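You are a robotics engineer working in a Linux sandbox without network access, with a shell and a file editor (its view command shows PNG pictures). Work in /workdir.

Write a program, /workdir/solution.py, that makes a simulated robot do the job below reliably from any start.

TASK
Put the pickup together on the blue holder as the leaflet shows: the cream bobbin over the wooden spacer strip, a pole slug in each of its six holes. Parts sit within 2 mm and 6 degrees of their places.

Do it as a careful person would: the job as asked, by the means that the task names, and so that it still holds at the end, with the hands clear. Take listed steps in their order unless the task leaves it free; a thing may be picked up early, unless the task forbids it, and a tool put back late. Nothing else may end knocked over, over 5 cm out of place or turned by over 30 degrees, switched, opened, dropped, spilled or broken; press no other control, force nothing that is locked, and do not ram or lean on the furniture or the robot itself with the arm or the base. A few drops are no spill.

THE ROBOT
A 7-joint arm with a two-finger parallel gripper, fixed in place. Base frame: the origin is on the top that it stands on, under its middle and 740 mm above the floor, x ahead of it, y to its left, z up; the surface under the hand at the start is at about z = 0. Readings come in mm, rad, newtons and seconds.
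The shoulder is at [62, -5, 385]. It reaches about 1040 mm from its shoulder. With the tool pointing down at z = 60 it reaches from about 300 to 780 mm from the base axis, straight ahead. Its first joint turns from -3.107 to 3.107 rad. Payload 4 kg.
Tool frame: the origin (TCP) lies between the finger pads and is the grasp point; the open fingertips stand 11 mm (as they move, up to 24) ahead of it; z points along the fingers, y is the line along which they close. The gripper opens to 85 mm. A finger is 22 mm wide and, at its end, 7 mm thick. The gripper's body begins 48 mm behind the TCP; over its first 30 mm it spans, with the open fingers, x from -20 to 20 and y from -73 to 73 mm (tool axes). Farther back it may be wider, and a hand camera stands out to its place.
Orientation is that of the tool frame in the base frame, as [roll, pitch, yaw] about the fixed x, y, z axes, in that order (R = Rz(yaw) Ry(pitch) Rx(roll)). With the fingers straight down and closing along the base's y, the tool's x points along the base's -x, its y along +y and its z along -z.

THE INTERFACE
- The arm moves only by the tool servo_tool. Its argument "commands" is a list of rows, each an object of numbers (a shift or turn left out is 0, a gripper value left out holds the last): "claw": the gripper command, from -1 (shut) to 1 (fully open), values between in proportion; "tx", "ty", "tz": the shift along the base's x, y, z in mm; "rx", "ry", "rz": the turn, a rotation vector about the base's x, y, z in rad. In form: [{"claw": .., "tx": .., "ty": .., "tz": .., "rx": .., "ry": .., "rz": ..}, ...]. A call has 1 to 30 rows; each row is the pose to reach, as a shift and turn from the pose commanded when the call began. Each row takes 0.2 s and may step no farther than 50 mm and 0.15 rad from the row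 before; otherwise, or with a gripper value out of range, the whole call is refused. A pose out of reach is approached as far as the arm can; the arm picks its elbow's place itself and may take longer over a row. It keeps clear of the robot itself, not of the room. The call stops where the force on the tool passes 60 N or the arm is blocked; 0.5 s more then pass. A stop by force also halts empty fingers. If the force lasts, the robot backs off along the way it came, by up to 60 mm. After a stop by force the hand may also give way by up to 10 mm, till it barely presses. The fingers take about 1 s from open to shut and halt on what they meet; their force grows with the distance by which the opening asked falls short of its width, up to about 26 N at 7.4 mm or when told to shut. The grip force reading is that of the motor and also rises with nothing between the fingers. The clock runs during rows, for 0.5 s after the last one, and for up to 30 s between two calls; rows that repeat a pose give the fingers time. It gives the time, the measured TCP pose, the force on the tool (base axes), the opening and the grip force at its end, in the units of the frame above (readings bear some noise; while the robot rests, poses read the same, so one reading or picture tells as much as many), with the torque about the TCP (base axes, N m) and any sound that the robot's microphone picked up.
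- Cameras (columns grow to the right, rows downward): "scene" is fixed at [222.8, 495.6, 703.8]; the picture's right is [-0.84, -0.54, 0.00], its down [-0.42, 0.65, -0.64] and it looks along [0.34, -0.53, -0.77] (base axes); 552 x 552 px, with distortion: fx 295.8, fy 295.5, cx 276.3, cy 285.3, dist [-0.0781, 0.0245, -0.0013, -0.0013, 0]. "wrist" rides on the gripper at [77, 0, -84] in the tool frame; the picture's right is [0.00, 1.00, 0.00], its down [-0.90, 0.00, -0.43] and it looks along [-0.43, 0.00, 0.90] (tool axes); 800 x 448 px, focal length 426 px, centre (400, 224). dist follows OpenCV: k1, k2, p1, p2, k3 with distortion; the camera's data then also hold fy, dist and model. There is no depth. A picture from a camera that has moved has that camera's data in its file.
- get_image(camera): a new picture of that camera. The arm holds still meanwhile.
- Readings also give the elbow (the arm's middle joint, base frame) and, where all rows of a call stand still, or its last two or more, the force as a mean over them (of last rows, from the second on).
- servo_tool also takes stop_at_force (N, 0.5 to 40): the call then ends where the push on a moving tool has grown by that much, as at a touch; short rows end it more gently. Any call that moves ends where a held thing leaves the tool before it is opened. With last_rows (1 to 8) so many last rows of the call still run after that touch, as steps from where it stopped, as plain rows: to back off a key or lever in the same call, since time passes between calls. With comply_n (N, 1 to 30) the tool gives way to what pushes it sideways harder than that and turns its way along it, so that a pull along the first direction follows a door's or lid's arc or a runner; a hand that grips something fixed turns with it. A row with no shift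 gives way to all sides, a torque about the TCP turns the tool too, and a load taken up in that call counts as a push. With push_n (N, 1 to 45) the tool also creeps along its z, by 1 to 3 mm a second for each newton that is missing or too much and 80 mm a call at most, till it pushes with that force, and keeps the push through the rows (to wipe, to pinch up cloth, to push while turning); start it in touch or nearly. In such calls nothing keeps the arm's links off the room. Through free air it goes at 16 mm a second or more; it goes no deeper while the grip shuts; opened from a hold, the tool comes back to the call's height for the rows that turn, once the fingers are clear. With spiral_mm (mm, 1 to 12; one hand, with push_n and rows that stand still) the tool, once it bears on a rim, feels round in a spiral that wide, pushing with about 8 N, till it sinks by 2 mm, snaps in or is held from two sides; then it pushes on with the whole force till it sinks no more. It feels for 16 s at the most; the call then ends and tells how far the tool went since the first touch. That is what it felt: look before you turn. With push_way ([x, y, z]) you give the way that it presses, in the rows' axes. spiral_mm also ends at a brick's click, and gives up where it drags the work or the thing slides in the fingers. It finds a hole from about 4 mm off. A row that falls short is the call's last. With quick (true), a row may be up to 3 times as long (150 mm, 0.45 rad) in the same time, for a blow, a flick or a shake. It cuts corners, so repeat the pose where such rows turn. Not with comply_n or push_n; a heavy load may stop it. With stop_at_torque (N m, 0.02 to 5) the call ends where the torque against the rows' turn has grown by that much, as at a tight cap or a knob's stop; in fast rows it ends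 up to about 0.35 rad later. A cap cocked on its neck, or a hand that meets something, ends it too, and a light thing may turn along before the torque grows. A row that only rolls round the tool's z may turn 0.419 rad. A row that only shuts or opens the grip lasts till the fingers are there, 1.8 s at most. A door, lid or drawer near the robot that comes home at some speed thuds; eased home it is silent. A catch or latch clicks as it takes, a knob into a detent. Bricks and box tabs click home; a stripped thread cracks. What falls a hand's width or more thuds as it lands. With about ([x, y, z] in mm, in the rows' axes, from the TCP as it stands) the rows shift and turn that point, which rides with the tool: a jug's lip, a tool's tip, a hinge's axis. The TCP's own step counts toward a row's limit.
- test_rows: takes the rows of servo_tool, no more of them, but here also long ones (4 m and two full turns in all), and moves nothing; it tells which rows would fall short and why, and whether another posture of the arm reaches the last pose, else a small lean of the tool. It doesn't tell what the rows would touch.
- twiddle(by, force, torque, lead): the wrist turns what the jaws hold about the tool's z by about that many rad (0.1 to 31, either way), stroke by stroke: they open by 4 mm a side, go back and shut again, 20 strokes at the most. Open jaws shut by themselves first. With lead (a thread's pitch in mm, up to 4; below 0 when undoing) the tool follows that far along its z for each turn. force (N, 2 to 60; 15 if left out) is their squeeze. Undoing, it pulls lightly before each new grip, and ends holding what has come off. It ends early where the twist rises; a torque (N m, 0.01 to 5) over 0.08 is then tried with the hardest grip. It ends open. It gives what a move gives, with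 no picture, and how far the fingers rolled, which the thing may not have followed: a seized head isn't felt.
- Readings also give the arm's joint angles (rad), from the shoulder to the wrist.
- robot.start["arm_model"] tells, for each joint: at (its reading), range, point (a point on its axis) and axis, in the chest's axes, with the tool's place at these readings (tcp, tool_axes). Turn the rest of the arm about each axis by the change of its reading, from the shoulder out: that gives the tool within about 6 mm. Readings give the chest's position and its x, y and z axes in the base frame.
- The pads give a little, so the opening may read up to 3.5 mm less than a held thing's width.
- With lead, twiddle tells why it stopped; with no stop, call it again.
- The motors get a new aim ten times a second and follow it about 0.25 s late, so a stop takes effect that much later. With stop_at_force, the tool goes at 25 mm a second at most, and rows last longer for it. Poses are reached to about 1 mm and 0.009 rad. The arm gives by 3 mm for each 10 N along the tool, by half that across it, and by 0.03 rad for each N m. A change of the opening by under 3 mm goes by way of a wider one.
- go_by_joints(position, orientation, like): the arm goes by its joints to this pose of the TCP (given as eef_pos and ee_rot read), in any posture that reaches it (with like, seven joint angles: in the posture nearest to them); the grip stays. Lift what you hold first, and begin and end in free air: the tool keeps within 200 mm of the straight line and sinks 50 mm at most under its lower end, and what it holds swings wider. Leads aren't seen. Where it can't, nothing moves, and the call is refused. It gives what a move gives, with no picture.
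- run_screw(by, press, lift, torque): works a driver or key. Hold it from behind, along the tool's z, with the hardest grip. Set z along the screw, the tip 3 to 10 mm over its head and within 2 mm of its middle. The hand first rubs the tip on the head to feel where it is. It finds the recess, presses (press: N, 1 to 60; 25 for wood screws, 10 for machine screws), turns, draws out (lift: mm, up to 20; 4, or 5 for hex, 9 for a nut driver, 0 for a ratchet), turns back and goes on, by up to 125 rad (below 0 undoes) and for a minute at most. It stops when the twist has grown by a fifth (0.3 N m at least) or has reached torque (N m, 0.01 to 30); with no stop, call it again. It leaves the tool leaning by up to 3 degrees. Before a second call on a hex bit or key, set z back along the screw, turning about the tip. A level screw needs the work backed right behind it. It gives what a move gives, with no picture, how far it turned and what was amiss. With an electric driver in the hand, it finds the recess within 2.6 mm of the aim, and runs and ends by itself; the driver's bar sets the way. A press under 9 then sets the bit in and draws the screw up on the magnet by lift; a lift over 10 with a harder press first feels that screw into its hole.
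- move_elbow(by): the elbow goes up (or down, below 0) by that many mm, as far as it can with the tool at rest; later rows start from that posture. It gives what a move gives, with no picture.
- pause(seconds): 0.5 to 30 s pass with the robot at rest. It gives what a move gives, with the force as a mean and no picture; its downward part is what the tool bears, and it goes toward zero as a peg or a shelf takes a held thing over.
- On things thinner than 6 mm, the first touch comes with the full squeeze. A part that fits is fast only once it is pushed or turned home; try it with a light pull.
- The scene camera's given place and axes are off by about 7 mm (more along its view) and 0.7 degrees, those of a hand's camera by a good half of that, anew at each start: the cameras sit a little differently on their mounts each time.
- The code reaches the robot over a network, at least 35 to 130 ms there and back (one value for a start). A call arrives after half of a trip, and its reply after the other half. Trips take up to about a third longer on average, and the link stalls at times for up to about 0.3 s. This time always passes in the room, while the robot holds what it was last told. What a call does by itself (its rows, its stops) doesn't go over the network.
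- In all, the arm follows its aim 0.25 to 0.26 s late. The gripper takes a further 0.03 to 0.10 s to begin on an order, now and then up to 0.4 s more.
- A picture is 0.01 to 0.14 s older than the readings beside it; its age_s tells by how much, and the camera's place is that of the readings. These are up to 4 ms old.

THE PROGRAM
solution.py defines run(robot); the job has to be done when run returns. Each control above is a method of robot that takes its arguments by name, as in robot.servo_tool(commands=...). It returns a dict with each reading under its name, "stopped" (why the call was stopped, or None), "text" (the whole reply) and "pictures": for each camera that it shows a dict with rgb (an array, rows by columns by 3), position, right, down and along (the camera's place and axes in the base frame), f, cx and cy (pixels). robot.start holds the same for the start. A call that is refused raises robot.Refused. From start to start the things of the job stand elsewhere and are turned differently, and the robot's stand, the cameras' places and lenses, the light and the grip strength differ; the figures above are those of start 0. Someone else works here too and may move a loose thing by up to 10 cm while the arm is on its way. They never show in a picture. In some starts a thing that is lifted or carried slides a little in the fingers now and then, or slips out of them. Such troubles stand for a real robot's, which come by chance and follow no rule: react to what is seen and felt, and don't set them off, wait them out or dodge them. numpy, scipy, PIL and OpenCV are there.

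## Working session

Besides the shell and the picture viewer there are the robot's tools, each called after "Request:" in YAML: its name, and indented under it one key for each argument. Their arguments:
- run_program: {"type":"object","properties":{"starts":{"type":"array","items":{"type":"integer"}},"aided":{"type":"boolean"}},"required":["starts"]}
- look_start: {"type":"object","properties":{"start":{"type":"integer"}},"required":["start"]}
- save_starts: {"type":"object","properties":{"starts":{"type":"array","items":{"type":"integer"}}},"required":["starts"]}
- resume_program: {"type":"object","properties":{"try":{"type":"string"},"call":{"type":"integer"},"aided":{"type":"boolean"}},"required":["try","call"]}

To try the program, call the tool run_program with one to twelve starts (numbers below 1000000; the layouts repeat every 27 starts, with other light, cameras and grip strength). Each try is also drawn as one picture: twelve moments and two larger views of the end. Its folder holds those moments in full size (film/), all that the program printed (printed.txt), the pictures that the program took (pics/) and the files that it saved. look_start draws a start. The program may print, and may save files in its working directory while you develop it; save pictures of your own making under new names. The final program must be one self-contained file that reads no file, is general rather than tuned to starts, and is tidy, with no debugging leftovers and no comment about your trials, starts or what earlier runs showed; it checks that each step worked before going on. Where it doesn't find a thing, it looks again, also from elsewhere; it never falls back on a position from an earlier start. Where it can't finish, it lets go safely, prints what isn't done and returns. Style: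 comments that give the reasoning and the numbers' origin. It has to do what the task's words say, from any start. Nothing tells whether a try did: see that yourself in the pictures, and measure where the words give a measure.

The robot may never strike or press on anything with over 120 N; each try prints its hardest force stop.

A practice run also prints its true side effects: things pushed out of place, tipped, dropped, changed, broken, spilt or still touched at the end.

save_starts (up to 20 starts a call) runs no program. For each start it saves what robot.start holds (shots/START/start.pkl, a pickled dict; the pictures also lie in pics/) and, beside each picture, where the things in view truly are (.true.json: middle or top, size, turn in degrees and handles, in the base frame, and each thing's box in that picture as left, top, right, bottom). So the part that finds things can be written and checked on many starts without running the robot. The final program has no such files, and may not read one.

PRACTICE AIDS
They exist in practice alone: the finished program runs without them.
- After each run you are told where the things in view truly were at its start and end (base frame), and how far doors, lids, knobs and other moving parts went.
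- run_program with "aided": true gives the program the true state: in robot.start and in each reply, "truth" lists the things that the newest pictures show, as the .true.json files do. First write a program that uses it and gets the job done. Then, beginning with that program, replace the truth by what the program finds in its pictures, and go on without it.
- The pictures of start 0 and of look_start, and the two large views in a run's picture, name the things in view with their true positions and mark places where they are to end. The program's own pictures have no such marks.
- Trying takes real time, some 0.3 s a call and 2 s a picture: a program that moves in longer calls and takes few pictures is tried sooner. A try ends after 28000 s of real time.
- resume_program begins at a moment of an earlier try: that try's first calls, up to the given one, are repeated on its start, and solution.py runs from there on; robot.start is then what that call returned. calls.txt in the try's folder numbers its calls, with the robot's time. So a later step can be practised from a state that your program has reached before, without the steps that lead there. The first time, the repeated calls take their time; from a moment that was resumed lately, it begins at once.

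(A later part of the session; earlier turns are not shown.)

```bash
cd /workdir; cat src/j_search.py
```

```text
# ---------------------------------------------------------------------------------------------
# Finding parts: their colour tells where to try, their edges in several pictures decide.
# ---------------------------------------------------------------------------------------------

class Part:
    def __init__(self, kind, T, score):
        self.kind, self.pose, self.score = kind, T, score
        self.seated = False

    @property
    def middle(self):
        return apply(self.pose, self.kind.middle)

    @property
    def lies(self):
        """Whether it is a slug that has fallen over."""
        return self.kind is SLUG and abs(self.pose[2, 2]) < 0.7

    @property
    def solid(self):
        return self.kind.shape, self.pose


def coloured(terrain, kind, view):
    """For each pixel, from 0 to 1, how well its colour suits the kind."""
    tinted = terrain.tinted(view)
    return np.max([np.prod([within(tinted[..., k], *ranges[k], soft)
                            for k, soft in enumerate((0.03, 0.04, 0.15))], 0)
                   for ranges in kind.tints], 0) * terrain.over_bench(view)


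def best_views(views, kind, T, count):
    """The views that show a part at T whole and near, from as many sides as may be."""
    middle, points, chosen = apply(T, kind.middle), apply(T, kind.shape.skin[::9]), []
    merits = {view: view.shows(points)[1].mean() ** 2 / np.linalg.norm(view.eye - middle)
              for view in views}
    while len(chosen) < count and max(merits.values(), default=0) > 0:
        chosen.append(max(merits, key=merits.get))
        del merits[chosen[-1]]
        for view in merits:
            apart = np.linalg.norm(unit(view.eye - middle) - unit(chosen[-1].eye - middle))
            merits[view] *= min(1, 0.5 + apart)
    return chosen


def peaks(score, count, apart, least):
    """Row and column of the highest peaks that are so many cells apart."""
    score = score.copy()
    for _ in range(count):
        row, column = np.unravel_index(score.argmax(), score.shape)
        if score[row, column] < least:
            return
        yield row, column
        cv2.circle(score, (int(column), int(row)), apart, -1, -1)


def open_cells(terrain, parts, grow):
    """The cells of the bench that no known loose part covers."""
    free = terrain.on_bench.copy()
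    for part in parts:
        if not part.seated:
            free &= ~terrain.outline(apply(part.pose, part.kind.shape.skin), grow)[::2, ::2]
    return free


def likely_poses(terrain, kind, views, parts):
    """Level poses in which a patch of the kind's colour has the kind's size, the best first."""
    length, width, height = kind.size
    # A long part rests on the highest ground under it.
    points = terrain.grid.copy()
    points[..., 2] = ndimage.maximum_filter(points[..., 2], 12) + height
    votes, seen = gather(views, lambda view: coloured(terrain, kind, view), points)
    votes = votes / np.maximum(seen, 1.5) * open_cells(terrain, parts, 1)
    y, x = np.mgrid[-50:51:2, -50:51:2]
    yaws, scores = np.arange(36) * np.pi / 36, []
    for yaw in yaws:
        beyond = np.maximum(np.abs(x * np.cos(yaw) + y * np.sin(yaw)) - length / 2,
                            np.abs(y * np.cos(yaw) - x * np.sin(yaw)) - width / 2)
        inside, around = np.clip(0.5 - beyond / 2, 0, 1), (beyond > 2) & (beyond < 7)
        scores.append(cv2.filter2D(votes, -1, inside / inside.sum() - around / around.sum()))
    for row, column in peaks(np.max(scores, 0), 6, 12, 0.1):
        yaw = yaws[np.argmax([score[row, column] for score in scores])]
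        yield pose(points[row, column] - height * UP, rot_z(heading(terrain.holder) + yaw))


def attitudes(terrain, kind, T):
    """Poses about a level one: as it is, then leaning on something, on its side or upside down."""
    middle = apply(T, kind.middle)
    for roll, pitch in ((0, 0), (0, 0.15), (0, -0.15), (0.45, 0), (-0.45, 0), (0.9, 0), (-0.9, 0),
                        (1.57, 0), (-1.57, 0), (3.14, 0)):
        for yaw in (0, np.pi) if len(kind.turns) == 1 else (0,):
            R = T[:3, :3] @ rot_z(yaw) @ rot_y(pitch) @ rot_x(roll)
            start = pose(middle - R @ kind.middle, R)
            # By an edge, it isn't known yet whether the part lies on the upper or lower level.
            points = apply(start, kind.shape.skin)
            ground = terrain.read(terrain.ground, points)
            low, high = ground.min() - points[:, 2].min(), (ground - points[:, 2]).max()
            for rise in (low, high) if high - low > 3 else (high,):
                yield shifted(start, rise * UP)


def likeness(terrain, kind, T, views, others):
    """From 0 to 1, how well edges and colours bear out that a part of the kind is at T."""
    inner = apply(T, kind.middle + kind.size * np.array(
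        [(x, y, z) for x in np.linspace(-0.4, 0.4, 11) for y in (-0.3, 0.3) for z in (0, 0.4)]))
    votes, seen = gather(views, lambda view: coloured(terrain, kind, view), inner)
    # Nothing lies under the bench's top.
    sunk = within(apply(T, kind.shape.skin)[:, 2].min(), terrain.ground.min() - 2.5, np.inf, 3)
    return (match(kind.shape, T, views, others) * sunk
            * min(1, 0.2 + votes.sum() / max(seen.sum(), 1)))


def best_fit(shape, starts, views, reaches, others, spread=None):
    """Fits from each start; gives (match, pose) of each, the best first."""
    poses = [fit(shape, start, views, reaches, others, spread=spread) for start in starts]
    return sorted(((match(shape, T, views, others), T) for T in poses), key=lambda f: -f[0])


def polish(shape, T, views, others):
    """A fit can catch on a neighbouring edge; starts a little aside get it out of that."""
    steps = np.diag([3, 2.5, 2.5, 0.2, 0.06, 0.06])
    score, T = best_fit(shape, [T], views, (4, 3, 2, 2, 1.5, 1.5), others)[0]
    for _ in range(3):
        starts = [nudge(T, sign * step) for step in steps for sign in (1, -1)]
        better, found = best_fit(shape, starts, views, (4, 3, 2, 1.5), others)[0]
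        if better < score + 0.02:
            break
        score, T = best_fit(shape, [found], views, (1.5, 1.5), others)[0]
    return T


def fit_any_way(terrain, kind, T, views, others):
    """The best pose near T, however the part may lie."""
    shape, tries = kind.shape, []
    for start in attitudes(terrain, kind, T):
        start = fit(shape, start, views[:3], (9, 7, 5), others,
                    spread=[10, 10, 2, 0.005, 0.005, 0.5])
        tries += best_fit(shape, [start], views[:3], (5, 3, 2), others)
        if len(tries) >= 4 and max(score for score, _ in tries) > 0.62:
            break
    starts = [found for _, found in sorted(tries, key=lambda t: -t[0])[:3]]
    score, T = best_fit(shape, starts, views, (4, 3, 2, 1.5), others)[0]
    return polish(shape, T, views[:4], others) if score > 0.25 else T


def find_part(terrain, kind, views, parts):
    """The best of the places where a long part may be, or None."""
    best = None
    for T in likely_poses(terrain, kind, views, parts):
        near = best_views(views, kind, T, 5)
        others = terrain.around(T, parts)
        T = fit_any_way(terrain, kind, T, near, others)
        part = Part(kind, T, likeness(terrain, kind, T, near, others))
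        if part.score > (best.score if best else 0.3):
            best = part
        if part.score > 0.55:
            break
    return best


def slug_poses(foot):
    """A slug over a point of the ground: standing, and lying in any of eight directions."""
    lying = [rot_z(k * np.pi / 8) @ rot_y(np.pi / 2) for k in range(8)]
    return [pose(foot)], [pose(foot + SLUG_RADIUS * UP - R @ SLUG.middle, R) for R in lying]


def fit_slug(terrain, starts, views, others):
    """A slug either stands or lies on something level; only the mailer's 2 mm aren't known."""
    standing = abs(starts[0][2, 2]) > 0.7
    spread = [5, 5, 1, 0.002, 0.002, 0.002] if standing else [1, 5, 5, 0.5, 0.002, 0.002]
    _, T = best_fit(SLUG.shape, starts, views, (5, 4, 3, 2), others, spread)[0]
    score, T = best_fit(SLUG.shape, [T], views, (2, 1.5, 1.5), others, spread)[0]
    # The screws and holes of other things look much alike, but have no bare ground round them.
    ring = apply(T, SLUG.middle) + [rot_z(angle) @ [10, 0, 0] for angle in np.arange(12) * 0.52]
    ring[:, 2] = terrain.read(terrain.ground, ring)
    bare, seen = gather(views, terrain.bare, ring)
    bare = np.where(ring[:, 2] > terrain.holder[2, 3] + 1, 1, bare / np.maximum(seen, 2))
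    return Part(SLUG, T, score * min(1, 0.3 + 1.5 * bare.mean()))


def find_slugs(terrain, views, parts):
    """All that look like slugs, the likeliest first. Their sides mirror what is about, but the
    top of a standing one is grey, and so is a streak along the back of a lying one."""
    grey = {view: coloured(terrain, SLUG, view) for view in views}
    odd = {view: np.maximum(grey[view], 0.6 - terrain.bare(view)) * terrain.over_bench(view)
           for view in views}
    # The print on the boxes has grey spots too.
    free = open_cells(terrain, parts, 2) & ~ndimage.binary_erosion(
        terrain.clutter[::2, ::2] > terrain.grid[..., 2] + 8, np.ones((5, 5)), border_value=1)
    found = []
    for lying, (images, height) in enumerate(((grey, SLUG_LENGTH), (odd, 1.6 * SLUG_RADIUS))):
        votes, seen = gather(views, images.get, terrain.grid + height * UP)
        votes = votes / np.maximum(seen, 2)
        spot = cv2.GaussianBlur(votes, (0, 0), 0.8) - cv2.blur(votes, (9, 9))
        for row, column in peaks(spot * free, 30, 3, 0.08):
            starts = slug_poses(terrain.grid[row, column])[lying]
            near = best_views(views, SLUG, starts[0], 5)
            found.append(fit_slug(terrain, starts, near, terrain.around(starts[0], parts)))
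            found[-1].score *= min(1, 0.5 + 1.5 * spot[row, column])
    slugs = []
    for part in sorted(found, key=lambda part: -part.score):
        if part.score > 0.25 and all(np.linalg.norm(part.middle - s.middle) > 6 for s in slugs):
            slugs.append(part)
    return slugs


def bedded(terrain, shape, T, views, others):
    """A level pose set down on the ground, if it is near it.

    The shadow at a part's foot hides its lowest edges, so that it seems up to 1 mm too high.
    """
    gap = terrain.gap_under(shape, T)
    if abs(gap) > 1.6:
        return T
    upright = np.abs(T[2, :3]) > 0.7
    return fit(shape, shifted(T, -gap * UP), views, (2, 1.5, 1.5), others,
               spread=np.r_[np.where(upright, 0.01, 2), np.where(upright, 0.1, 1e-4)])


def screws_seen(T, views):
    """Whether the black bobbin's screw heads are on the face where its pose T has them.

    Both faces have the same outline, but the heads are over twice as bright as the flange.
    """
    votes = 0
    for view in views:
        facing = unit(apply(inv(T), view.eye) - BLACK.middle)[2]
        z = 12.7 if facing > 0 else -0.7
        heads, flange = (view.shows(apply(T, [(x, y, z) for x in HOLE_XS for y in ys]))
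                         for ys in ((-1.2, 1.2), (-6.5, 6.5)))
        if abs(facing) > 0.25 and min(heads[1].sum(), flange[1].sum()) > 5:
            heads, flange = (np.median(sample(view.image, pixels[shown])) + 0.03
                             for pixels, shown in (heads, flange))
            votes += facing * np.clip(np.log(heads / flange) - 0.25, -0.25, 0.5)
    return votes >= 0


def refit_part(terrain, part, views, others):
    """A long part as close pictures show it near where it was thought to be."""
    kind, shape = part.kind, part.kind.shape
    score, T = best_fit(shape, [part.pose], views, (6, 4, 3, 2, 1.5, 1.5), others)[0]
    if score < 0.62:
        T = polish(shape, T, views, others)
    if match(shape, T, views, others) < 0.45:
        R = rot_z(heading(part.pose))
        any_way = fit_any_way(terrain, kind, pose(part.middle - kind.middle, R), views, others)
        T = max(T, any_way, key=lambda found: match(shape, found, views, others))
    if kind is BLACK and not screws_seen(T, views):
        T = fit(shape, T @ WHITE.turns[2], views, (4, 3, 2, 1.5, 1.5), others)
    # Shadows make a thin part seem to lean a little. Lying level is the likelier, if it fits.
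    face = np.abs(T[2, :3]).argmax()
    R = swing(T[:3, face] * np.sign(T[2, face]), UP) @ T[:3, :3]
    spread = np.r_[5, 5, 5, np.where(np.arange(3) == face, 0.5, 1e-4)]
    score, level = best_fit(shape, [pose(apply(T, kind.middle) - R @ kind.middle, R)], views,
                            (3, 2, 1.5, 1.5), others, spread)[0]
    found = Part(kind, T, likeness(terrain, kind, T, views, others))
    if score > match(shape, T, views, others) - 0.05:
        found.pose = bedded(terrain, shape, level, views, others)
    return found


def refit_slug(terrain, part, views, others):
    """A slug as close pictures show it near where it was thought to be."""
    T = part.pose @ SLUG.turns[int(part.pose[2, 2] < -0.7)]
    if T[2, 2] > 0.7:
        # One that was put in a hole may have stuck on its way down.
        gap = terrain.gap_under(SLUG.shape, T)
        starts = [pose(T[:3, 3] + rise * UP)
                  for rise in ((0, 2, 4, 6, 9, 12) if gap < -5 else (-gap,) if gap < 4 else (0, -gap))]
    else:
        starts = [pose(part.middle - R @ SLUG.middle, R) for R in
                  [rot_z(np.arctan2(T[1, 2], T[0, 2]) + turn) @ rot_y(np.pi / 2)
                   for turn in (0, 0.3, -0.3)]]
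    found = fit_slug(terrain, starts, views, others)
    found.pose = bedded(terrain, SLUG.shape, found.pose, views, others)
    return found


def filled(views, T):
    """Whether there is a slug in the cream bobbin's hole at T.

    An empty hole has at most 0.3 of the flange's brightness, a slug's top at least 0.5.
    """
    top = apply(T, [(x, y, SLUG_LENGTH) for x in (-0.8, 0.8) for y in (-0.8, 0.8)])
    flange = apply(T, [(x, y, 12) for x in (-3, 0, 3) for y in (-6, 6)])
    ratios = [sample(view.image, view.project(top)[0]).mean()
              / np.median(sample(view.image, view.project(flange)[0]))
              for view in views if view.shows(top)[1].all()]
    return len(ratios) > 0 and np.median(ratios) > 0.42
```

```bash
cd /workdir; cat src/k_plan.py
```

```text
# ---------------------------------------------------------------------------------------------
# Choosing a grasp that works both where a part lies and where it is to go.
# ---------------------------------------------------------------------------------------------

PAD = 11.0      # half a finger's width
RELEASE = 4.0   # by how much the fingers open to let go
LEANS = np.radians([0, 8, -8, 16, -16, 25, -25, 35, -35, 45, -45, 52, -52, 58, -58])
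# One finger's underside, as (x, out from the pad's face, back from the tip), and its weight as a
# share of a full hit. It is 7 mm thick at the end, 14 mm at 18 mm back and 20 mm at 36 mm back.
FINGER = np.array([(x, out, 0, 1 / 14) for x in np.linspace(-PAD, PAD, 7) for out in (0, 3.5, 7)]
                  + [(x, out, back, 1 / 14) for x in (-PAD, PAD) for out in (0, 7)
                     for back in (4, 9, 15, 24)]
                  + [(x, out, back, 1 / 20) for x in np.linspace(-PAD, PAD, 5)
                     for out, back in ((10, 9), (14, 18), (20, 36), (35, 48))])
# Points 4 mm under the spheres round the hand: a sphere's middle, and the way from there.
BELLY = np.array([np.r_[sphere[:3], (sphere[3] + 4) * slanted(k * np.pi / 3, 0.9 * (k < 6))]
                  for sphere in BODY[:8] for k in range(7)])


class Goal:
    """A pose to put a part in, from at most so high (mm), and what it costs to choose it."""

    def __init__(self, T, drop, cost=0.0, seat=False):
        self.pose, self.drop, self.cost, self.seat = T, drop, cost, seat


class Plan:
    """tool: where to grasp; held: the part in the tool's frame; lift: over the goal, to let go."""

    def __init__(self, tool, held, width, opening, goal, lift, cost):
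        self.tool, self.held, self.width, self.opening = tool, held, width, opening
        self.goal, self.lift, self.cost = goal, lift, cost


def closings(part):
    """Lines to close the fingers along: (the part's pose, the line, its angle to the faces)."""
    T = part.pose
    if part.kind is not SLUG:
        stances = [(T, axis) for axis in range(3)]
    elif abs(T[2, 2]) > 0.7:
        stances = [(T @ pose(turn=rot_z(k * np.pi / 12)), 1) for k in range(12)]
    else:
        across = unit(np.cross(UP, T[:3, 2]))
        T = pose(T[:3, 3], np.c_[np.cross(across, T[:3, 2]), across, T[:3, 2]])
        stances = [(T, 1), (T, 2)]
    # Near the end of the arm's reach, the tool has to lean away from the robot.
    outward = unit((part.middle - SHOULDER) * [1, 1, 0])
    far = not reachable(pose(part.middle + 25 * UP, POINT_DOWN), 25)
    for stance, axis in stances:
        normal = stance[:3, axis]
        level, slope = unit(normal * [1, 1, 0]), np.arcsin(min(abs(normal[2]), 1))
        lines = [normal] * bool(0.035 < slope < 0.8) + [level] * bool(slope < 0.9)
        if far and slope < 0.9 and abs(level @ outward) > 0.4 and len(stances) < 4:
            lines += [unit(level + rise * np.sign(level @ outward) * UP) for rise in (0.13, 0.22)]
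        for line in lines:
            yield stance, line, np.arccos(min(abs(line @ normal), 1))


def bites(points, shifts, least):
    """Ways to set the pads on a part's points, which are given in the tool's axes.

    Rows of: the TCP's place, the width, the depth, and a cost. The hold is the better the more
    points touch well inside both pads, and the farther the part could slide before it drops.
    """
    rows = []
    for shift in shifts:
        x, y, z = points[np.abs(points[:, 0] - shift) < PAD + 1].T
        if len(x) < 4 or np.ptp(y) > OPEN - 7:
            continue
        sides = (y > y.max() - 0.3, y < y.min() + 0.3)
        depths = np.r_[least:7:0.5, 7:12]
        tips = max(z[side].min() for side in sides) + depths
        inside = np.minimum(tips[:, None] - z, PAD - np.abs(x - shift)).clip(0, 4)
        firms = np.min([inside[:, side].sum(1) for side in sides], 0).clip(0, 80)
        width, middle = np.ptp(y), (y.max() + y.min()) / 2
        rows += [(shift, middle, tip - tip_ahead(width), width, depth,
                  2 / np.sqrt(firm) + 4 / (depth + 2) + 0.3 * (width > 45) + (shift / 25) ** 2)
                 for tip, depth, firm in zip(tips, depths, firms) if firm > 2]
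    return rows


def grasps(part):
    """Arrays over all grasps: tool poses, the part's poses, widths, skews and basic costs."""
    # The pads lose a flat side that they overlap by 2 mm, and hold it at 3 mm.
    shifts, slants, least, standing = np.arange(-24, 25, 4), LEANS, 3, False
    if part.kind is SLUG:
        standing = abs(part.pose[2, 2]) > 0.7
        shifts = np.array([-8.5, -6, 0, 6, 8.5]) if standing else np.arange(-14, 15)
        slants, least = (LEANS[:7], 3) if standing else (LEANS, 1.5)
    found = []
    for stance, line, skew in closings(part):
        points = apply(stance, part.kind.shape.skin) - part.middle
        down = unit(line[2] * line - UP)
        for slant in slants:
            ahead = rot(line * slant) @ down
            R = np.c_[np.cross(line, ahead), line, ahead]
            for *place, width, depth, cost in bites(points @ R, shifts, least):
                # Pads that meet a standing slug only at its top can knock it over.
                cost += (1.2 * np.arccos(min(-ahead[2], 1)) + 2 * skew
                         + 0.4 * max(6 - depth, 0) * standing)
                for turn in (1, -1):
                    # A slug is best seen, and its hole too, on the camera's side of the pads.
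                    hidden = 0.04 * abs(turn * place[0] + 6) * standing
                    found.append((pose(part.middle + R @ place, R * [turn, turn, 1]), stance,
                                  width, skew, cost + hidden))
    return [np.array(column) for column in zip(*found)]


def hand_points(tools, widths, openings):
    """For each tool pose, the points of the fingers and of the underside of the hand's body."""
    tips = np.array([max(tip_ahead(w), tip_ahead(o)) for w, o in zip(widths, openings)])
    x, out, back = FINGER[:, :3].T
    # The pads' faces sweep in to the part.
    half = np.where(out > 0, openings[:, None], widths[:, None] + 1) / 2
    x, y, z = np.broadcast_arrays(x, half + out, tips[:, None] - back)
    local = np.hstack([np.dstack([x, y, z]), np.dstack([x, -y, z]),
                       np.tile(BELLY[:, :3], (len(tools), 1, 1))])
    points = local @ tools[:, :3, :3].transpose(0, 2, 1) + tools[:, None, :3, 3]
    points[:, -len(BELLY):] += BELLY[:, 3:]
    return points


class Planner:
    """Weighs grasps of one part against the bench as it is now."""

    WEIGHTS = np.r_[FINGER[:, 3], FINGER[:, 3], np.full(len(BELLY), 0.5)]

    def __init__(self, bench, terrain, part, parts, failed):
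        self.bench, self.terrain, self.part, self.failed = bench, terrain, part, failed
        fixed, loose = terrain.ground, terrain.clutter.copy()
        for known in parts:
            loose[terrain.outline(apply(known.pose, known.kind.shape.skin), 2.5)] = 0
        for other in parts:
            if other is not part and not other.seated:
                terrain.stamp(loose, *other.solid)
        self.fixed, self.loose = (cv2.dilate(h, np.ones((3, 3))) for h in (fixed, loose))
        self.near = cv2.dilate(np.maximum(fixed, loose), np.ones((9, 9)))

    def depth(self, heights, points):
        return self.terrain.read(heights, points) - points[..., 2]

    def crowding(self, points):
        """The cost of setting the fingers on loose things, or within 4 mm of anything."""
        hit = (self.depth(self.loose, points) + 0.3).clip(0, 5) @ self.WEIGHTS
        return 1.5 * hit + 0.25 * self.depth(self.near, points).clip(0, 4) @ self.WEIGHTS

    def picks(self):
        """The grasps that get down to the part, the best first."""
        tools, stances, widths, skews, costs = grasps(self.part)
        for failed in self.failed:
            apart = np.linalg.norm(tools[:, :3, 3] - failed[:3, 3], axis=1)
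            across = np.linalg.norm(np.cross(tools[:, :3, 1], failed[:3, 1]), axis=1)
            costs = costs + 1.5 * np.exp(-(apart / 8) ** 2 - (across / 0.3) ** 2)
        openings = np.minimum(widths[:, None] + [9, 6, 3.5], OPEN)
        totals = []
        for opening, tight in zip(openings.T, (0, 0.15, 0.6)):
            points = hand_points(tools, widths, opening)
            gap = -self.depth(self.fixed, points).max(1)
            totals.append(costs + tight + self.crowding(points) + 0.5 * (1.4 - gap).clip(0)
                          + 99 * (gap < 0.4))
        costs, openings = np.min(totals, 0), np.choose(np.argmin(totals, 0), openings.T)
        order = np.argsort(costs)[:(costs < 25).sum()]
        return [column[order] for column in (tools, stances, widths, openings, skews, costs)]

    def workable(self, T, width):
        above = shifted(T, 45 * UP)
        return (abs(spin_of(T)) < 2.8 and reachable(T, 6) and reachable(above, 3)
                and min(self.bench.room(P, width) for P in (T, above)) > 4)

    def plan(self, goals):
        """The cheapest way to get the part to one of the goals, or None."""
        picks, best = self.picks(), None
        # A part held by its corners turns in the fingers; the baseplate's thin edges don't.
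        askew = 0.15 if self.part.kind is BASEPLATE else 0.06
        for first in range(0, len(picks[0]), 300):
            tools, stances, widths, openings, skews, costs = (c[first:first + 300] for c in picks)
            able = np.array([self.workable(T, width) for T, width in zip(tools, openings)])
            helds = np.linalg.inv(tools) @ stances
            for goal in goals:
                bound = best.cost if best else np.inf
                ends = goal.pose @ np.linalg.inv(helds)
                live = np.flatnonzero(able & (costs + goal.cost < bound) & (ends[:, 2, 2] < -0.5)
                                      & (skews < (askew if goal.seat else 1)))
                if not len(live):
                    continue
                points = hand_points(ends[live], widths[live], widths[live] + RELEASE)
                lifts = (self.depth(self.fixed, points).max(1) + 0.6).clip(0)
                points[..., 2] += lifts[:, None]
                totals = (costs[live] + goal.cost + 0.06 * lifts + 99 * (lifts > goal.drop)
                          + (2.5 if goal.seat else 1) * np.arccos(-ends[live, 2, 2].clip(-1, 1))
                          + 1.5 * (self.depth(self.loose, points).clip(0, 5) @ self.WEIGHTS))
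                for k in np.argsort(totals)[:40]:
                    n = live[k]
                    total = totals[k] + sum(0.03 * spin_of(T) ** 2 for T in (tools[n], ends[n]))
                    if total < min(bound, 40) and self.workable(ends[n], widths[n]):
                        best = Plan(tools[n], helds[n], widths[n], openings[n], goal, lifts[k], total)
                        bound = total
            if best and best.cost < costs[-1]:
                break
        return best

    def way_out(self):
        """The level shift that takes the part most clear of its neighbours."""
        skin = apply(self.part.pose, self.part.kind.shape.skin)
        heights = np.maximum(self.fixed, self.loose)
        wide = cv2.blur(cv2.dilate(heights, np.ones((15, 15))), (15, 15))
        shifts = [rot_z(k * np.pi / 8) @ [18, 0, 0] for k in range(16)]
        return min(shifts, key=lambda shift: (
            self.depth(wide, skin + shift).clip(0, 6).mean()
            + sum(3 * (self.depth(heights, skin + share * shift) - 1).clip(0, 4).mean()
                  for share in (0.3, 0.6, 1))
            + 9 * (apply(inv(self.terrain.holder), skin + shift)[:, 1].min() < FRONT_EDGE + 20)))

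    def press(self, shift):
        """The tool's pose with the shut fingertips on the part's top, to go on by a shift."""
        skin = apply(self.part.pose, self.part.kind.shape.skin)
        top = skin[skin[:, 2] > skin[:, 2].max() - 0.8].mean(0)
        spots = [(x, y, tip_ahead(0)) for x in (0, 4, -4, 8, -8) for y in (0, 2.5, -2.5, 5, -5)]
        far = not reachable(pose(top + 25 * UP, POINT_DOWN), 25)
        tilt = 0.2 * far * np.cross(unit((top - SHOULDER) * [1, 1, 0]), UP)[:2]
        turns = [tool_turn(k * np.pi / 12, tilt) for k in range(24)]
        tools = np.array([pose(top - R @ spot, R) for spot in spots for R in turns])
        points = hand_points(tools, *np.zeros((2, len(tools))))
        costs = np.linalg.norm((tools[:, :3, 3] - top)[:, :2], axis=1) / 10
        for moved in (points, points + shift / 2, points + shift):
            costs += self.crowding(moved) + 3 * (self.depth(self.fixed, moved).max(1) + 1).clip(0)
        return next((tools[k] for k in np.argsort(costs)
                     if costs[k] < 20 and self.workable(tools[k], 0)), None)

    def clear_spots(self, length, count):
        """Poses on the board round which so long a part and the fingers have room."""
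        holder, spots = self.terrain.holder, []
        x, y = np.mgrid[-length / 2 - 12:length / 2 + 13:2, -34:35:2]
        patch = np.c_[x.ravel(), y.ravel(), 0 * x.ravel()]
        heights = np.maximum(self.fixed, self.loose)
        for x in range(-170, 171, 15):
            for y in range(-55, 66, 15):
                for yaw in np.arange(4) * np.pi / 4:
                    T = holder @ pose([x, y, 0], rot_z(yaw))
                    over = self.depth(heights, apply(T, patch))
                    # The part itself must lie on the board; the fingers may be beyond its edge.
                    if np.abs(over[(np.abs(patch[:, :2]) < [length / 2 + 8, 22]).all(1)]).max() < 2:
                        spots.append((100 * np.mean(over > 2) + np.hypot(x, y - 20) / 100, T))
        chosen = []
        for _, T in sorted(spots, key=lambda spot: spot[0]):
            if len(chosen) < count and all(np.linalg.norm(offset(T, other) / [60, 60, 1, 1, 1, 0.7])
                                           > 1 for other in chosen):
                chosen.append(T)
        return chosen

    def rims(self):
        """Clear places just inside the board's back and right edges, to stand a slug up on.

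        A lying slug is taken at one corner of the leaning pads. Once it is upright, their other
        corner hangs lower than its foot, and needs the step down to the bench.
        """
        holder, heights = self.terrain.holder, np.maximum(self.fixed, self.loose)
        x, y = np.mgrid[-30:31:2, -30:31:2].reshape(2, -1)
        nearness = np.clip(1 - np.hypot(x, y) / 30, 0, 1) ** 2
        spots = [holder @ pose([*place, 0]) for place in
                 [(x, 84.5) for x in range(-90, 191, 10)] + [(204.5, y) for y in range(20, 71, 10)]]
        chosen = []
        for T in sorted(spots, key=lambda T: abs(offset(holder, T)[0] - 60) / 200 + nearness @ (
                self.depth(heights, apply(T, np.c_[x, y, 0 * x])) > 1)):
            if len(chosen) < 5 and all(np.linalg.norm(offset(T, other)) > 35 for other in chosen):
                chosen.append(T)
        return chosen

    def stopovers(self):
        """Where to put the part down to take it anew, if it can't go straight to its seat."""
        kind = self.part.kind
        tilt = min(lean(self.part.pose @ turn) for turn in kind.turns)
        spots = self.clear_spots(kind.size.max(), 6)
        if self.part.lies:
            laid = pose(SLUG_RADIUS * UP, rot_y(np.pi / 2)) @ pose(-SLUG.middle)
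            return ([Goal(T @ pose(turn=rot_z(k * np.pi / 2)) @ turn, 0.3, 3) for T in self.rims()
                     for k in range(4) for turn in kind.turns]
                    + [Goal(T @ laid @ pose(turn=rot_z(half)) @ turn, 0.8, 8) for T in spots
                       for half in (0, np.pi) for turn in kind.turns])
        # A part that can't be righted at once falls flat when it is let go aslant, or comes to
        # lie on its side if it was upside down.
        goals = []
        for roll, pitch, cost in ((0, 0, 3), (0.35, 0, 4.5), (0.75, 0, 6.5), (1.57, 0, 8),
                                  (0, 1.0, 9)):
            if roll + pitch > max(tilt - 0.4, 0):
                continue
            for sign in (1, -1) if roll + pitch else (1,):
                R = rot_x(sign * roll) @ rot_y(sign * pitch)
                rest = pose(-(kind.shape.skin @ R[2]).min() * UP, R)
                goals += [Goal(T @ pose(turn=rot_z(half)) @ rest @ turn,
                               0.3 if kind is SLUG else 6, cost)
                          for T in spots for half in (0, np.pi) for turn in kind.turns[::2]]
        return goals
```

```bash
cd /workdir; cat src/l_job.py; cat tools/spy.py tools/dev_run.py tools/ds.py
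```

```text
# ---------------------------------------------------------------------------------------------
# The job.
# ---------------------------------------------------------------------------------------------

# Where to aim beside a seat, try by try, along the tool's x and y. A part goes in from 0.7 mm
# off; the fingers centre it in y, so that x is the less sure.
PECKS = ((0, 0), (0, 0), (0.7, 0), (-0.7, 0), (0, 0.7), (0, -0.7), (1.4, 0), (-1.4, 0))


class Job:
    def __init__(self, robot):
        self.scene = robot.start["pictures"]["scene"]
        self.bench = Bench(robot)
        self.hand = self.bench.hand
        self.terrain = None
        self.parts = []
        self.ghosts = []       # what looked like a part from afar, but not from close by
        self.failed = []       # tool poses from which a part couldn't be taken
        self.carried = None    # the part in the fingers
        self.held = None       # its pose in the tool's frame
        self.pickup_views = []

    # ----- looking -----

    def explore(self):
        bench = self.bench
        bench.holder = find_holder(bench, self.scene)
        bench.tall += [(BACK, bench.holder), (ANY_EASEL, bench.holder)]
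        views = measure_holder(bench) + survey(bench)
        calibrate_on_holder(bench, views, (3, 2, 1.5, 1.5))
        self.terrain = Terrain(bench.holder, views)
        bench.tall[-1] = self.terrain.easel() or bench.tall[-1]
        for kind in (BASEPLATE, BLACK, WHITE, SPACER, MAGNET, SLUG):
            self.take_stock(kind, views)

    def take_stock(self, kind, views):
        """Lists the missing parts of a kind that the views seem to show, and gives them."""
        missing = (6 if kind is SLUG else 1) - sum(part.kind is kind for part in self.parts)
        known = self.parts + [ghost for ghost in self.ghosts if ghost.kind is kind]
        if missing <= 0:
            return []
        found = (find_slugs(self.terrain, views, known)[:missing] if kind is SLUG
                 else list(filter(None, [find_part(self.terrain, kind, views, known)])))
        self.parts += found
        return found

    def around(self, part):
        return self.terrain.around(part.pose, [p for p in self.parts if p is not part])

    def open_hand(self, width=OPEN):
        """Sets the empty fingers to a width, high enough for their tips to touch nothing."""
        hand = self.hand
        if abs(hand.width - width) > 1.5:
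            tips = self.bench.fingertips(hand.pose, width)[:, 2].min()
            rise = CRUISE - min(tips, self.bench.lowest(hand.pose))
            if rise > 3:
                self.bench.travel(shifted(hand.pose, rise * UP), 0)
            hand.grip(width)

    def close_views(self, part):
        """Pictures of a part from above, and aslant from both of its long sides."""
        self.open_hand()
        along = yaw_and_tilt(self.hand.pose)[0]
        if part.kind is not SLUG:
            along = heading(part.pose) + np.pi * (np.cos(heading(part.pose) - along) < 0)
        views = [self.bench.look_at(part.middle, 175, slanted(along + direction, slant))
                 for direction, slant in ((1.1, 0.5), (0, 0.1), (-1.1, 0.5))]
        return [view for view in views if view]

    def track(self, base, views, others=()):
        """Measures the part that the next one goes on: the pickup has play on its pins."""
        seated = [part for part in self.parts if part.seated]
        others = [*others, *(part.solid for part in seated if part is not base)]
        shape, spread = base.kind.shape, [0.7, 0.7, 0.02, 2e-4, 2e-4, 0.01]
        score, now = best_fit(shape, [base.pose], views, (6, 4, 3, 2, 1.5, 1.5), others, spread)[0]
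        if score < 0.5:
            starts = [now] + [base.pose @ pose([x, y, 0]) for x in (-1, 0, 1) for y in (-1, 0, 1)]
            score, now = best_fit(shape, starts, views, (3, 2, 1.5, 1.5), others, spread)[0]
        print(f"  base {score:.2f}", f6(offset(base.pose, now)))  # DEV
        if score < 0.2:
            raise Setback(f"the {base.kind.name} isn't seen where it was")
        before = base.pose
        for part in {base, *seated}:
            part.pose = nudge(now, offset(before, part.pose))
        self.terrain.build_ground(self.parts)

    def locate(self, part, base):
        """Measures a part from close by. If it isn't there, it is struck off the list."""
        views = self.close_views(part)
        if np.linalg.norm((part.middle - base.middle)[:2]) < 40:
            self.track(base, views, [part.solid])
            self.pickup_views = views
        refit = refit_slug if part.kind is SLUG else refit_part
        found = refit(self.terrain, part, views, self.around(part))
        print(f"  refit {part.kind.name} {part.score:.2f}>{found.score:.2f} moved",  # DEV
              offset(part.pose, found.pose)[:3].round(1), f"lean {np.degrees(lean(found.pose)):.1f}", dev_true(self, found))  # DEV
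        # An empty hole's rim has much the same edges as a slug's top.
        hollow = (base.kind is WHITE and abs(found.pose[2, 3] - base.pose[2, 3]) < 2
                  and np.abs(offset(base.pose, found.pose)[:2] / [30, 5]).max() < 1
                  and not filled(views, found.pose))
        if len(views) < 2 or found.score < 0.35 or hollow:
            self.parts.remove(part)
            return False
        part.pose, part.score = found.pose, found.score
        self.terrain.carve(views, part.middle, 75)
        return True

    def search(self, kind, base, place):
        """Looks for a missing part round a place, and then all over the bench."""
        bench = self.bench
        self.open_hand()
        for sweep in (lambda: look_round(bench, place * [1, 1, 0], 70), lambda: survey(bench),
                      lambda: survey(bench, wide=True)):
            views = sweep()
            self.terrain.carve(views, place, 700)
            for _ in range(3):
                found = self.take_stock(kind, views)
                print("  search", len(views), [(p.middle.round(), round(p.score, 2)) for p in found])  # DEV
                if not found:
                    break
                if self.locate(found[0], base):
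                    return found[0]
                self.ghosts.append(found[0])
                self.parts = [part for part in self.parts if part not in found]
        self.ghosts.clear()
        raise Setback("it wasn't found")

    # ----- handling -----

    def steer(self, T, rounds):
        """Brings the tool over T, as the camera's data tell its place; tells of a touch.

        Each call ends with its own scatter of 0.25 mm, so that the misses are averaged rather
        than chased. The arm ignores very short moves; each correction goes with a step down.
        """
        hand = self.hand
        for count in range(1, rounds + 1):
            if count > 1:
                hand.look()
            if hand.feel([*(T[:2, 3] - hand.pose[:2, 3]) / count, -1], 2):
                return True
        return False

    def sighted(self, part, plan, reaches):
        """Corrects the plan by a picture from between the fingers; tells how well it matches."""
        view = self.hand.look()
        upright = np.abs(part.pose[2, :3]) > 0.7
        spread = np.r_[np.where(upright, 0.05, 0.7), np.where(upright, 0.003, 0.001)]
        score, T = best_fit(part.kind.shape, [part.pose], [view], reaches, self.around(part),
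                            spread)[0]
        shift = (apply(T, part.kind.middle) - part.middle) * [1, 1, 0] * (score > 0.3)
        part.pose, plan.tool = shifted(part.pose, shift), shifted(plan.tool, shift)
        print(f"  sighted {score:.2f}", (shift @ plan.tool[:3, :3]).round(2), "tool off", offset(plan.tool, view.tool)[:3].round(2))  # DEV
        return score

    def pick(self, part, plan):
        hand = self.hand
        self.open_hand(plan.opening)
        # The way down lies between the pads, and starts with the tips over the part.
        line = plan.tool[:3, 1]
        out = unit(UP - line[2] * line)
        top = apply(part.pose, part.kind.shape.skin)[:, 2].max()
        clear = (top + 7 - self.bench.fingertips(plan.tool, plan.opening)[:, 2].min()) / out[2]
        self.bench.travel(shifted(plan.tool, clear * out))
        self.failed.append(plan.tool)
        if self.sighted(part, plan, (3, 2, 1.5, 1.5)) < 0.2:
            raise Setback("it isn't under the fingers")
        # To get under the middle of a lying slug, the pads go down till they touch the ground.
        if not self.steer(shifted(plan.tool, (clear - 1) * out), 2):
            hand.feel((plan.tool[2, 3] - 2 * part.lies - hand.pose[2, 3]) / out[2] * out, 2)
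        self.sighted(part, plan, (2, 1.5))
        if (hand.pose[:3, 3] - plan.tool[:3, 3]) @ out > 1.5:
            hand.go(shifted(hand.pose, clear * out), 15)
            raise Setback("the fingers met something beside it")
        # The fingers bring the part to their middle.
        self.carried, self.held = part, inv(hand.pose) @ plan.tool @ plan.held
        self.held[1, 3] = plan.held[1, 3]
        hand.grip(0)
        print(f"  shut {hand.width:.1f}", hand.reply["wrist_force"])  # DEV
        self.terrain.clear(part)
        hand.go(shifted(hand.pose, (clear + 5) * out), 10)
        print(f"  grip {hand.width:.1f} for {plan.width:.1f}")  # DEV
        if not self.holding(plan):
            self.carried = part if hand.width > 0.6 else None
            raise Setback("the fingers didn't get it")
        self.failed.pop()

    def holding(self, plan):
        """The pads give, so that the opening may read up to 3.5 mm less than the part's width."""
        return max(plan.width - 4.5, 0.6) < self.hand.width < plan.width + 3

    def in_hand(self, view):
        """Measures where the part is between the fingers. It may have slid down in them."""
        shape, T = self.carried.kind.shape, view.tool @ self.held
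        if self.carried.kind is SLUG:
            # It mirrors its surroundings too much for more; a slide along it does no harm.
            score, found = best_fit(shape, [T], [view], (2, 1.5), (),
                                    [0.15, 0.15, 0.05, 0.005, 0.005, 0.002])[0]
            better = 0  # DEV
            slid = found  # DEV
        else:
            spread = [0.7, 0.7, 0.2, 0.005, 0.005, 0.03]
            score, found = best_fit(shape, [T], [view], (4, 3, 2, 1.5, 1.5), (), spread)[0]
            spread[2:5] = 0.7, 0.03, 0.03
            starts = [shifted(T, -down * UP) for down in (0, 1.5, 3, 4.5, 6, 8)]
            better, slid = best_fit(shape, starts, [view], (4, 3, 2, 1.5, 1.5), (), spread)[0]
            if better > score + 0.1:
                found = slid
        print(f"  in hand {score:.2f}", f6(offset(T, found)), f"| {better:.2f}", f6(offset(T, slid)), dev_true(self, Part(self.carried.kind, found, 0), view.tool))  # DEV
        self.held = inv(view.tool) @ found

    def aim(self, plan, base):
        """The tool's pose for the goal, from one picture of the part and of what it goes on."""
        if not self.holding(plan):
            raise Setback("it slipped out of the fingers")
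        view = self.hand.look()
        self.in_hand(view)
        if plan.goal.seat:
            before = base.pose
            self.track(base, [view], [(self.carried.kind.shape, view.tool @ self.held)])
            plan.goal.pose = nudge(base.pose, offset(before, plan.goal.pose))
        return plan.goal.pose @ inv(self.held)

    def carry(self, T):
        """Takes the tool to T, with the part that it holds as high as the fingers would go."""
        hand = self.hand
        hanging = apply(hand.pose @ self.held, self.carried.kind.shape.skin)[:, 2].min()
        self.bench.travel(T, CRUISE + max(self.bench.lowest(hand.pose) - hanging, 0))

    def put(self, plan, base):
        """Carries the part to the plan's goal and lets go of it there."""
        hand, goal, kind = self.hand, plan.goal, self.carried.kind
        entry = kind.entry if goal.seat else plan.lift
        self.carry(shifted(goal.pose @ inv(self.held), (entry + 13) * UP))
        T = self.aim(plan, base)
        for peck in PECKS:
            hand.go(shifted(T, (entry + 6) * UP), 10)
            T = self.aim(plan, base) @ pose([*peck, 0])
            # Down till the part meets its seat, or the fingers its neighbours.
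            if not (goal.seat and self.steer(T, 3)):
                hand.feel((T[2, 3] + plan.lift - 1.8 - hand.pose[2, 3]) * UP)
            hand.look()
            high = hand.pose[2, 3] - T[2, 3]
            print("  put", peck, (hand.pose[:3, 3] - T[:3, 3]).round(2), hand.stopped is not None, f"lift {plan.lift:.1f}", hand.reply["wrist_force"])  # DEV
            if high < kind.drop + 0.3 or not goal.seat:
                self.carried.pose = shifted(hand.pose @ self.held, -high * UP)
                return self.let_go()
            # A touch higher up than anything stands shows that the part has slid down.
            if high > entry + 1:
                self.held = inv(hand.pose) @ shifted(hand.pose @ self.held, (entry - high) * UP)
                T = shifted(T, (high - entry) * UP)
            hand.feel(3 * UP, 3, 20)
        raise Setback("it didn't go in")

    def let_go(self):
        hand, line = self.hand, self.hand.pose[:3, 1]
        hand.grip(hand.width + RELEASE)
        self.carried = None
        hand.go(shifted(hand.pose, 25 * unit(UP - line[2] * line)), 8)

    def drag(self, planner, shift):
        """Presses lightly on a part's top with the shut fingers, and draws it along."""
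        hand, T = self.hand, planner.press(shift)
        print("  drag", shift.round(1), T is not None)  # DEV
        if T is None:
            raise Setback("the fingers have no room at it")
        self.open_hand(0)
        self.bench.travel(shifted(T, 7 * UP))
        if hand.feel(-20 * UP):
            hand.rub(shift)
            planner.part.pose = shifted(planner.part.pose, 0.8 * shift)
        hand.go(shifted(hand.pose, 25 * UP), 10)

    def recover(self, plan):
        """After a setback: puts back what is still in the fingers, and gets them clear."""
        hand, part = self.hand, self.carried
        if part and hand.width > 0.6:
            try:
                self.carry(shifted(plan.tool, 12 * UP))
            except Setback as setback:
                print(f"{part.kind.name}: {setback}")
            hand.feel((BOARD_TOP - hand.pose[2, 3]) * UP, 2, 4)
            part.pose = hand.pose @ self.held
            self.failed.append(plan.tool)
        elif part:
            self.parts.remove(part)
        if part:
            self.let_go()
        self.bench.travel(shifted(hand.pose, max(0, CRUISE - self.bench.lowest(hand.pose)) * UP), 0)

    # ----- the steps -----

    def fit_in(self, kind, base, seat):
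        """Gets a part of a kind into a seat, which is given in the frame of the part under it."""
        part, plan, coaxed = None, None, 0
        for _ in range(14):
            try:
                print(f"== {kind.name} call {self.hand.robot.calls} t {self.hand.reply['clock']:.0f}")  # DEV
                part = self.fetch(kind, base, part)
                goal = base.pose @ seat
                miss = self.miss(part, goal)
                if self.sits(part, miss):
                    # It rests on level faces, which tells its height better than the pictures do.
                    part.pose, part.seated = goal @ pose([*miss[:2], 0], rot_z(miss[5])), True
                    self.terrain.build_ground(self.parts)
                    return part
                planner = Planner(self.bench, self.terrain, part, self.parts, self.failed)
                if np.hypot(*miss[:2]) < 4 and miss[2] < 10 and coaxed < 2:
                    coaxed += 1
                    self.drag(planner, goal[:3, :2] @ -miss[:2])
                    continue
                # A lying slug is stood up first, since its place in the pads' corners is unsure.
                spins = np.arange(4 * (not part.lies)) * np.pi / 2 if kind is SLUG else [0]
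                plan = planner.plan([Goal(goal @ pose(turn=rot_z(spin)) @ turn, kind.drop, seat=True)
                                     for turn in kind.turns for spin in spins]
                                    + planner.stopovers())
                if plan is None:
                    self.drag(planner, planner.way_out())
                    continue
                print(f"  plan cost {plan.cost:.2f} goal {plan.goal.cost} w {plan.width:.1f} open {plan.opening:.1f} tip", apply(inv(plan.held), [0, 0, tip_ahead(plan.width)]).round(1), f"lift {plan.lift:.1f} lean {np.degrees(np.arccos(min(1, -plan.tool[2, 2]))):.0f}")  # DEV
                self.pick(part, plan)
                self.put(plan, base)
                coaxed = 0
            except Setback as setback:
                print(f"{kind.name}: {setback}")
                self.recover(plan)
        raise Setback(f"the {kind.name} couldn't be put in")

    def fetch(self, kind, base, last):
        """A loose part of the kind, newly measured: the one last handled, if it is there."""
        loose = [part for part in self.parts if part.kind is kind and not part.seated]
        if last and last not in loose:
            return self.search(kind, base, self.hand.pose[:3, 3])
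        if not loose:
            return self.search(kind, base, base.middle)
        part = last or max(loose, key=lambda p: p.score - 0.3 * p.lies)
        return part if self.locate(part, base) else self.search(kind, base, part.middle)

    def miss(self, part, goal):
        """The step from a seat to the part, whichever way round it lies."""
        T = min((part.pose @ turn for turn in part.kind.turns),
                key=lambda T: lean(T) if part.kind is SLUG else np.linalg.norm(offset(goal, T)[3:]))
        if part.kind is SLUG:
            T = pose(T[:3, 3], swing(UP, T[:3, 2]) @ goal[:3, :3])
        if np.linalg.norm(offset(goal, T)[:3]) < 15: print("  miss", f6(offset(goal, T)))  # DEV
        return offset(goal, T)

    def sits(self, part, miss):
        """Whether a part is in its seat, within the task's 2 mm and 6 degrees.

        Lying on an end stop would pitch the magnet by 0.05 rad, and on a neighbour roll it by
        0.3 rad; its roll reads up to 0.09 rad where there is none.
        """
        roll = 0.17 if part.kind in (MAGNET, SPACER) else 0.07
        return np.hypot(*miss[:2]) < 1.8 and (np.abs(miss[2:]) < [1.5, roll, 0.03, 0.07]).all()

    def build(self):
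        self.explore()
        print([(p.kind.name, round(float(p.score), 2)) for p in self.parts])  # DEV
        holder = Part(HOLDER_KIND, self.bench.holder, 1)
        plate = self.fit_in(BASEPLATE, holder, pose([0, 0, HOLDER_TOP]))
        spacer = self.fit_in(SPACER, plate, pose([0, PIN_Y, PLATE_TOP]))
        slot = (offset(plate.pose, spacer.pose)[1] - PIN_Y - 0.1) / 2
        self.fit_in(MAGNET, plate, pose([0, slot, PLATE_TOP]))
        self.fit_in(BLACK, plate, pose([0, -PIN_Y, PLATE_TOP + 4]))
        cream = self.fit_in(WHITE, plate, pose([0, PIN_Y, PLATE_TOP + 4]))
        for x in HOLE_XS:
            self.fit_in(SLUG, cream, pose([x, 0, 0]))

import pickle, time, traceback
np.set_printoptions(precision=2,suppress=True,linewidth=200)
class Spy:
    def __init__(s,robot): s.r=robot; s.truth={}; s.last={}; s.start=robot.start; s.Refused=robot.Refused; s.note(robot.start); s.calls=0
    def note(s,g):
        for t in g.get('truth',[]) or []:
            s.truth[(t['name'],tuple(t['centre']))]=t; s.last[t['name']]=t
        if 'truth' in g: s.now=g['truth']
        return g
    def __getattr__(s,k):
        f=getattr(s.r,k)
        def call(**a):
            s.calls+=1
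            g=s.note(f(**a))
            if g.get('stopped') and 'stop_at_force' not in a: print('  STOP',s.calls,k,g['stopped'][:90],np.round(g['eef_pos']))
            if 'elbow' in g and g['elbow'][2]<330: print('  LOW ELBOW',s.calls,k,np.round(g['elbow']))
            return g
        return call
ALL=[]
_look=Hand.look
def _logged(self):
    v=_look(self); ALL.append(dict(jpg=cv2.imencode(".jpg",v.rgb,[cv2.IMWRITE_JPEG_QUALITY,98,cv2.IMWRITE_JPEG_SAMPLING_FACTOR,cv2.IMWRITE_JPEG_SAMPLING_FACTOR_444])[1],given=v.given,f=v.f,centre=v.centre,width=v.width,tag=self.robot.calls,truth=[t for t in getattr(self.robot,'now',[]) if any(k in t['name'] for k in ('slug','bobbin','magnet','spacer','baseplate'))])); return v
Hand.look=_logged
def dump(bench,spy,name='log.pkl',**more):
    pickle.dump(dict(log=ALL,truth=list(spy.truth.values()),holder=bench.holder,mount=bench.hand.mount_error,**more),open(name,'wb'))

def f6(o): return f'{o[:3].round(2)} {np.degrees(o[3:]).round(1)}'
NAMES={'baseplate':('pickup baseplate',11),'spacer strip':('spacer strip',2),'magnet':('bar magnet',2),'black bobbin':('black bobbin',6.5),'cream bobbin':('cream bobbin',6),'pole slug':('pole slug',7)}
def dev_true(job,part,frame=np.eye(4)):
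    name,z=NAMES[part.kind.name]; c=apply(part.pose,[0,0,z])
    L=[t for t in getattr(job.hand.robot,'now',[]) if t['name']==name]
    if not L: return 'T:none'
    t=min(L,key=lambda t:np.linalg.norm(t['centre']-c))
    return f"T:{((t['centre']-c)@frame[:3,:3]).round(1)} tilt {t['tilt']}"
def run(robot):
    robot=Spy(robot); job=Job(robot); t=time.time()
    out=open('out.txt','w')
    import builtins
    def pr(*a,**k):
        builtins.print(*a,file=out,flush=True)
        if a and not str(a[0]).startswith((' ','=','[')): builtins.print(*a)
    globals()['print']=pr
    try:
        job.build(); print('DONE',round(time.time()-t),'cpu',round(time.process_time()))
    except Exception: print(traceback.format_exc()[-600:])
    finally: dump(job.bench,robot)
import sys,pickle,time,glob,os
sys.path.insert(0,'/workdir/tools')
from lib import source
exec(source())
np.set_printoptions(precision=2,suppress=True,linewidth=200)
class FakeHand:
    def __init__(s): s.mount_error=np.eye(4); s.width=85; s.spin=0; s.pose=pose([450,200,200],POINT_DOWN)
def load(path,name='log.pkl'):
    d=pickle.load(open(path+'/'+name,'rb')); h=FakeHand(); V=[]; h.mount_error=d['mount']
    for l in d['log']:
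        h.width=l['width']; G=l['given']
        pic=dict(rgb=cv2.imdecode(l['jpg'],1),right=G[:3,0],down=G[:3,1],along=G[:3,2],position=G[:3,3],f=l['f'],cx=l['centre'][0]+.5,cy=l['centre'][1]+.5)
        v=View(pic,h); v.tag=l.get('tag'); v.truth=l.get('truth'); V.append(v)
    h.width=85
    return d,h,V
def draw(view,things,box=None,scale=3,others=()):
    im=cv2.resize(view.rgb[...,::-1],None,fx=scale,fy=scale,interpolation=cv2.INTER_CUBIC)
    for k,(shape,T) in enumerate(things):
        _,_,px,_,_=edges_in_view(view,shape,T,others)
        for p in px: cv2.circle(im,tuple(np.round(((p+.5)*scale-.5)*16).astype(int).tolist()),16,[(0,0,255),(0,255,0),(255,0,255),(255,255,0)][k%4],-1,cv2.LINE_AA,4)
    if box is not None:
        c,(w,h)=box; x,y=int((c[0]-w/2)*scale),int((c[1]-h/2)*scale); im=cv2.copyMakeBorder(im,900*scale,900*scale,900*scale,900*scale,cv2.BORDER_CONSTANT)
        x=int(np.clip(x,-900*scale,1200*scale)); y=int(np.clip(y,-900*scale,900*scale))
        im=im[y+900*scale:y+900*scale+h*scale,x+900*scale:x+900*scale+w*scale].copy()
    return im
def tile(ims,cols,out='pics/m.png'):
    h=max(i.shape[0] for i in ims); w=max(i.shape[1] for i in ims); rows=-(-len(ims)//cols)
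    M=np.zeros((rows*h,cols*w,3),np.uint8)
    for k,i in enumerate(ims):
        r,c=divmod(k,cols); M[r*h:r*h+i.shape[0],c*w:c*w+i.shape[1]]=i
    cv2.imwrite(out,M)
def label(im,t):
    cv2.putText(im,str(t),(3,14),0,.5,(0,0,0),3); cv2.putText(im,str(t),(3,14),0,.5,(0,255,255),1); return im
SH={'pickup baseplate':(baseplate_shape(),22),'spacer strip':(spacer_shape(),4),'bar magnet':(magnet_shape(),4),'black bobbin':(bobbin_shape(True),12),'cream bobbin':(bobbin_shape(False),12),'pole slug':(slug_shape(),14)}
def first_truth(d):
    out=[]
    for t in d['truth']:
        if t['name'] in SH and not any(o['name']==t['name'] and (t['name']!='pole slug' or np.linalg.norm(np.subtract(o['centre'],t['centre']))<4 or sum(q['name']=='pole slug' for q in out)>=6) for o in out): out.append(t)
    return out
```

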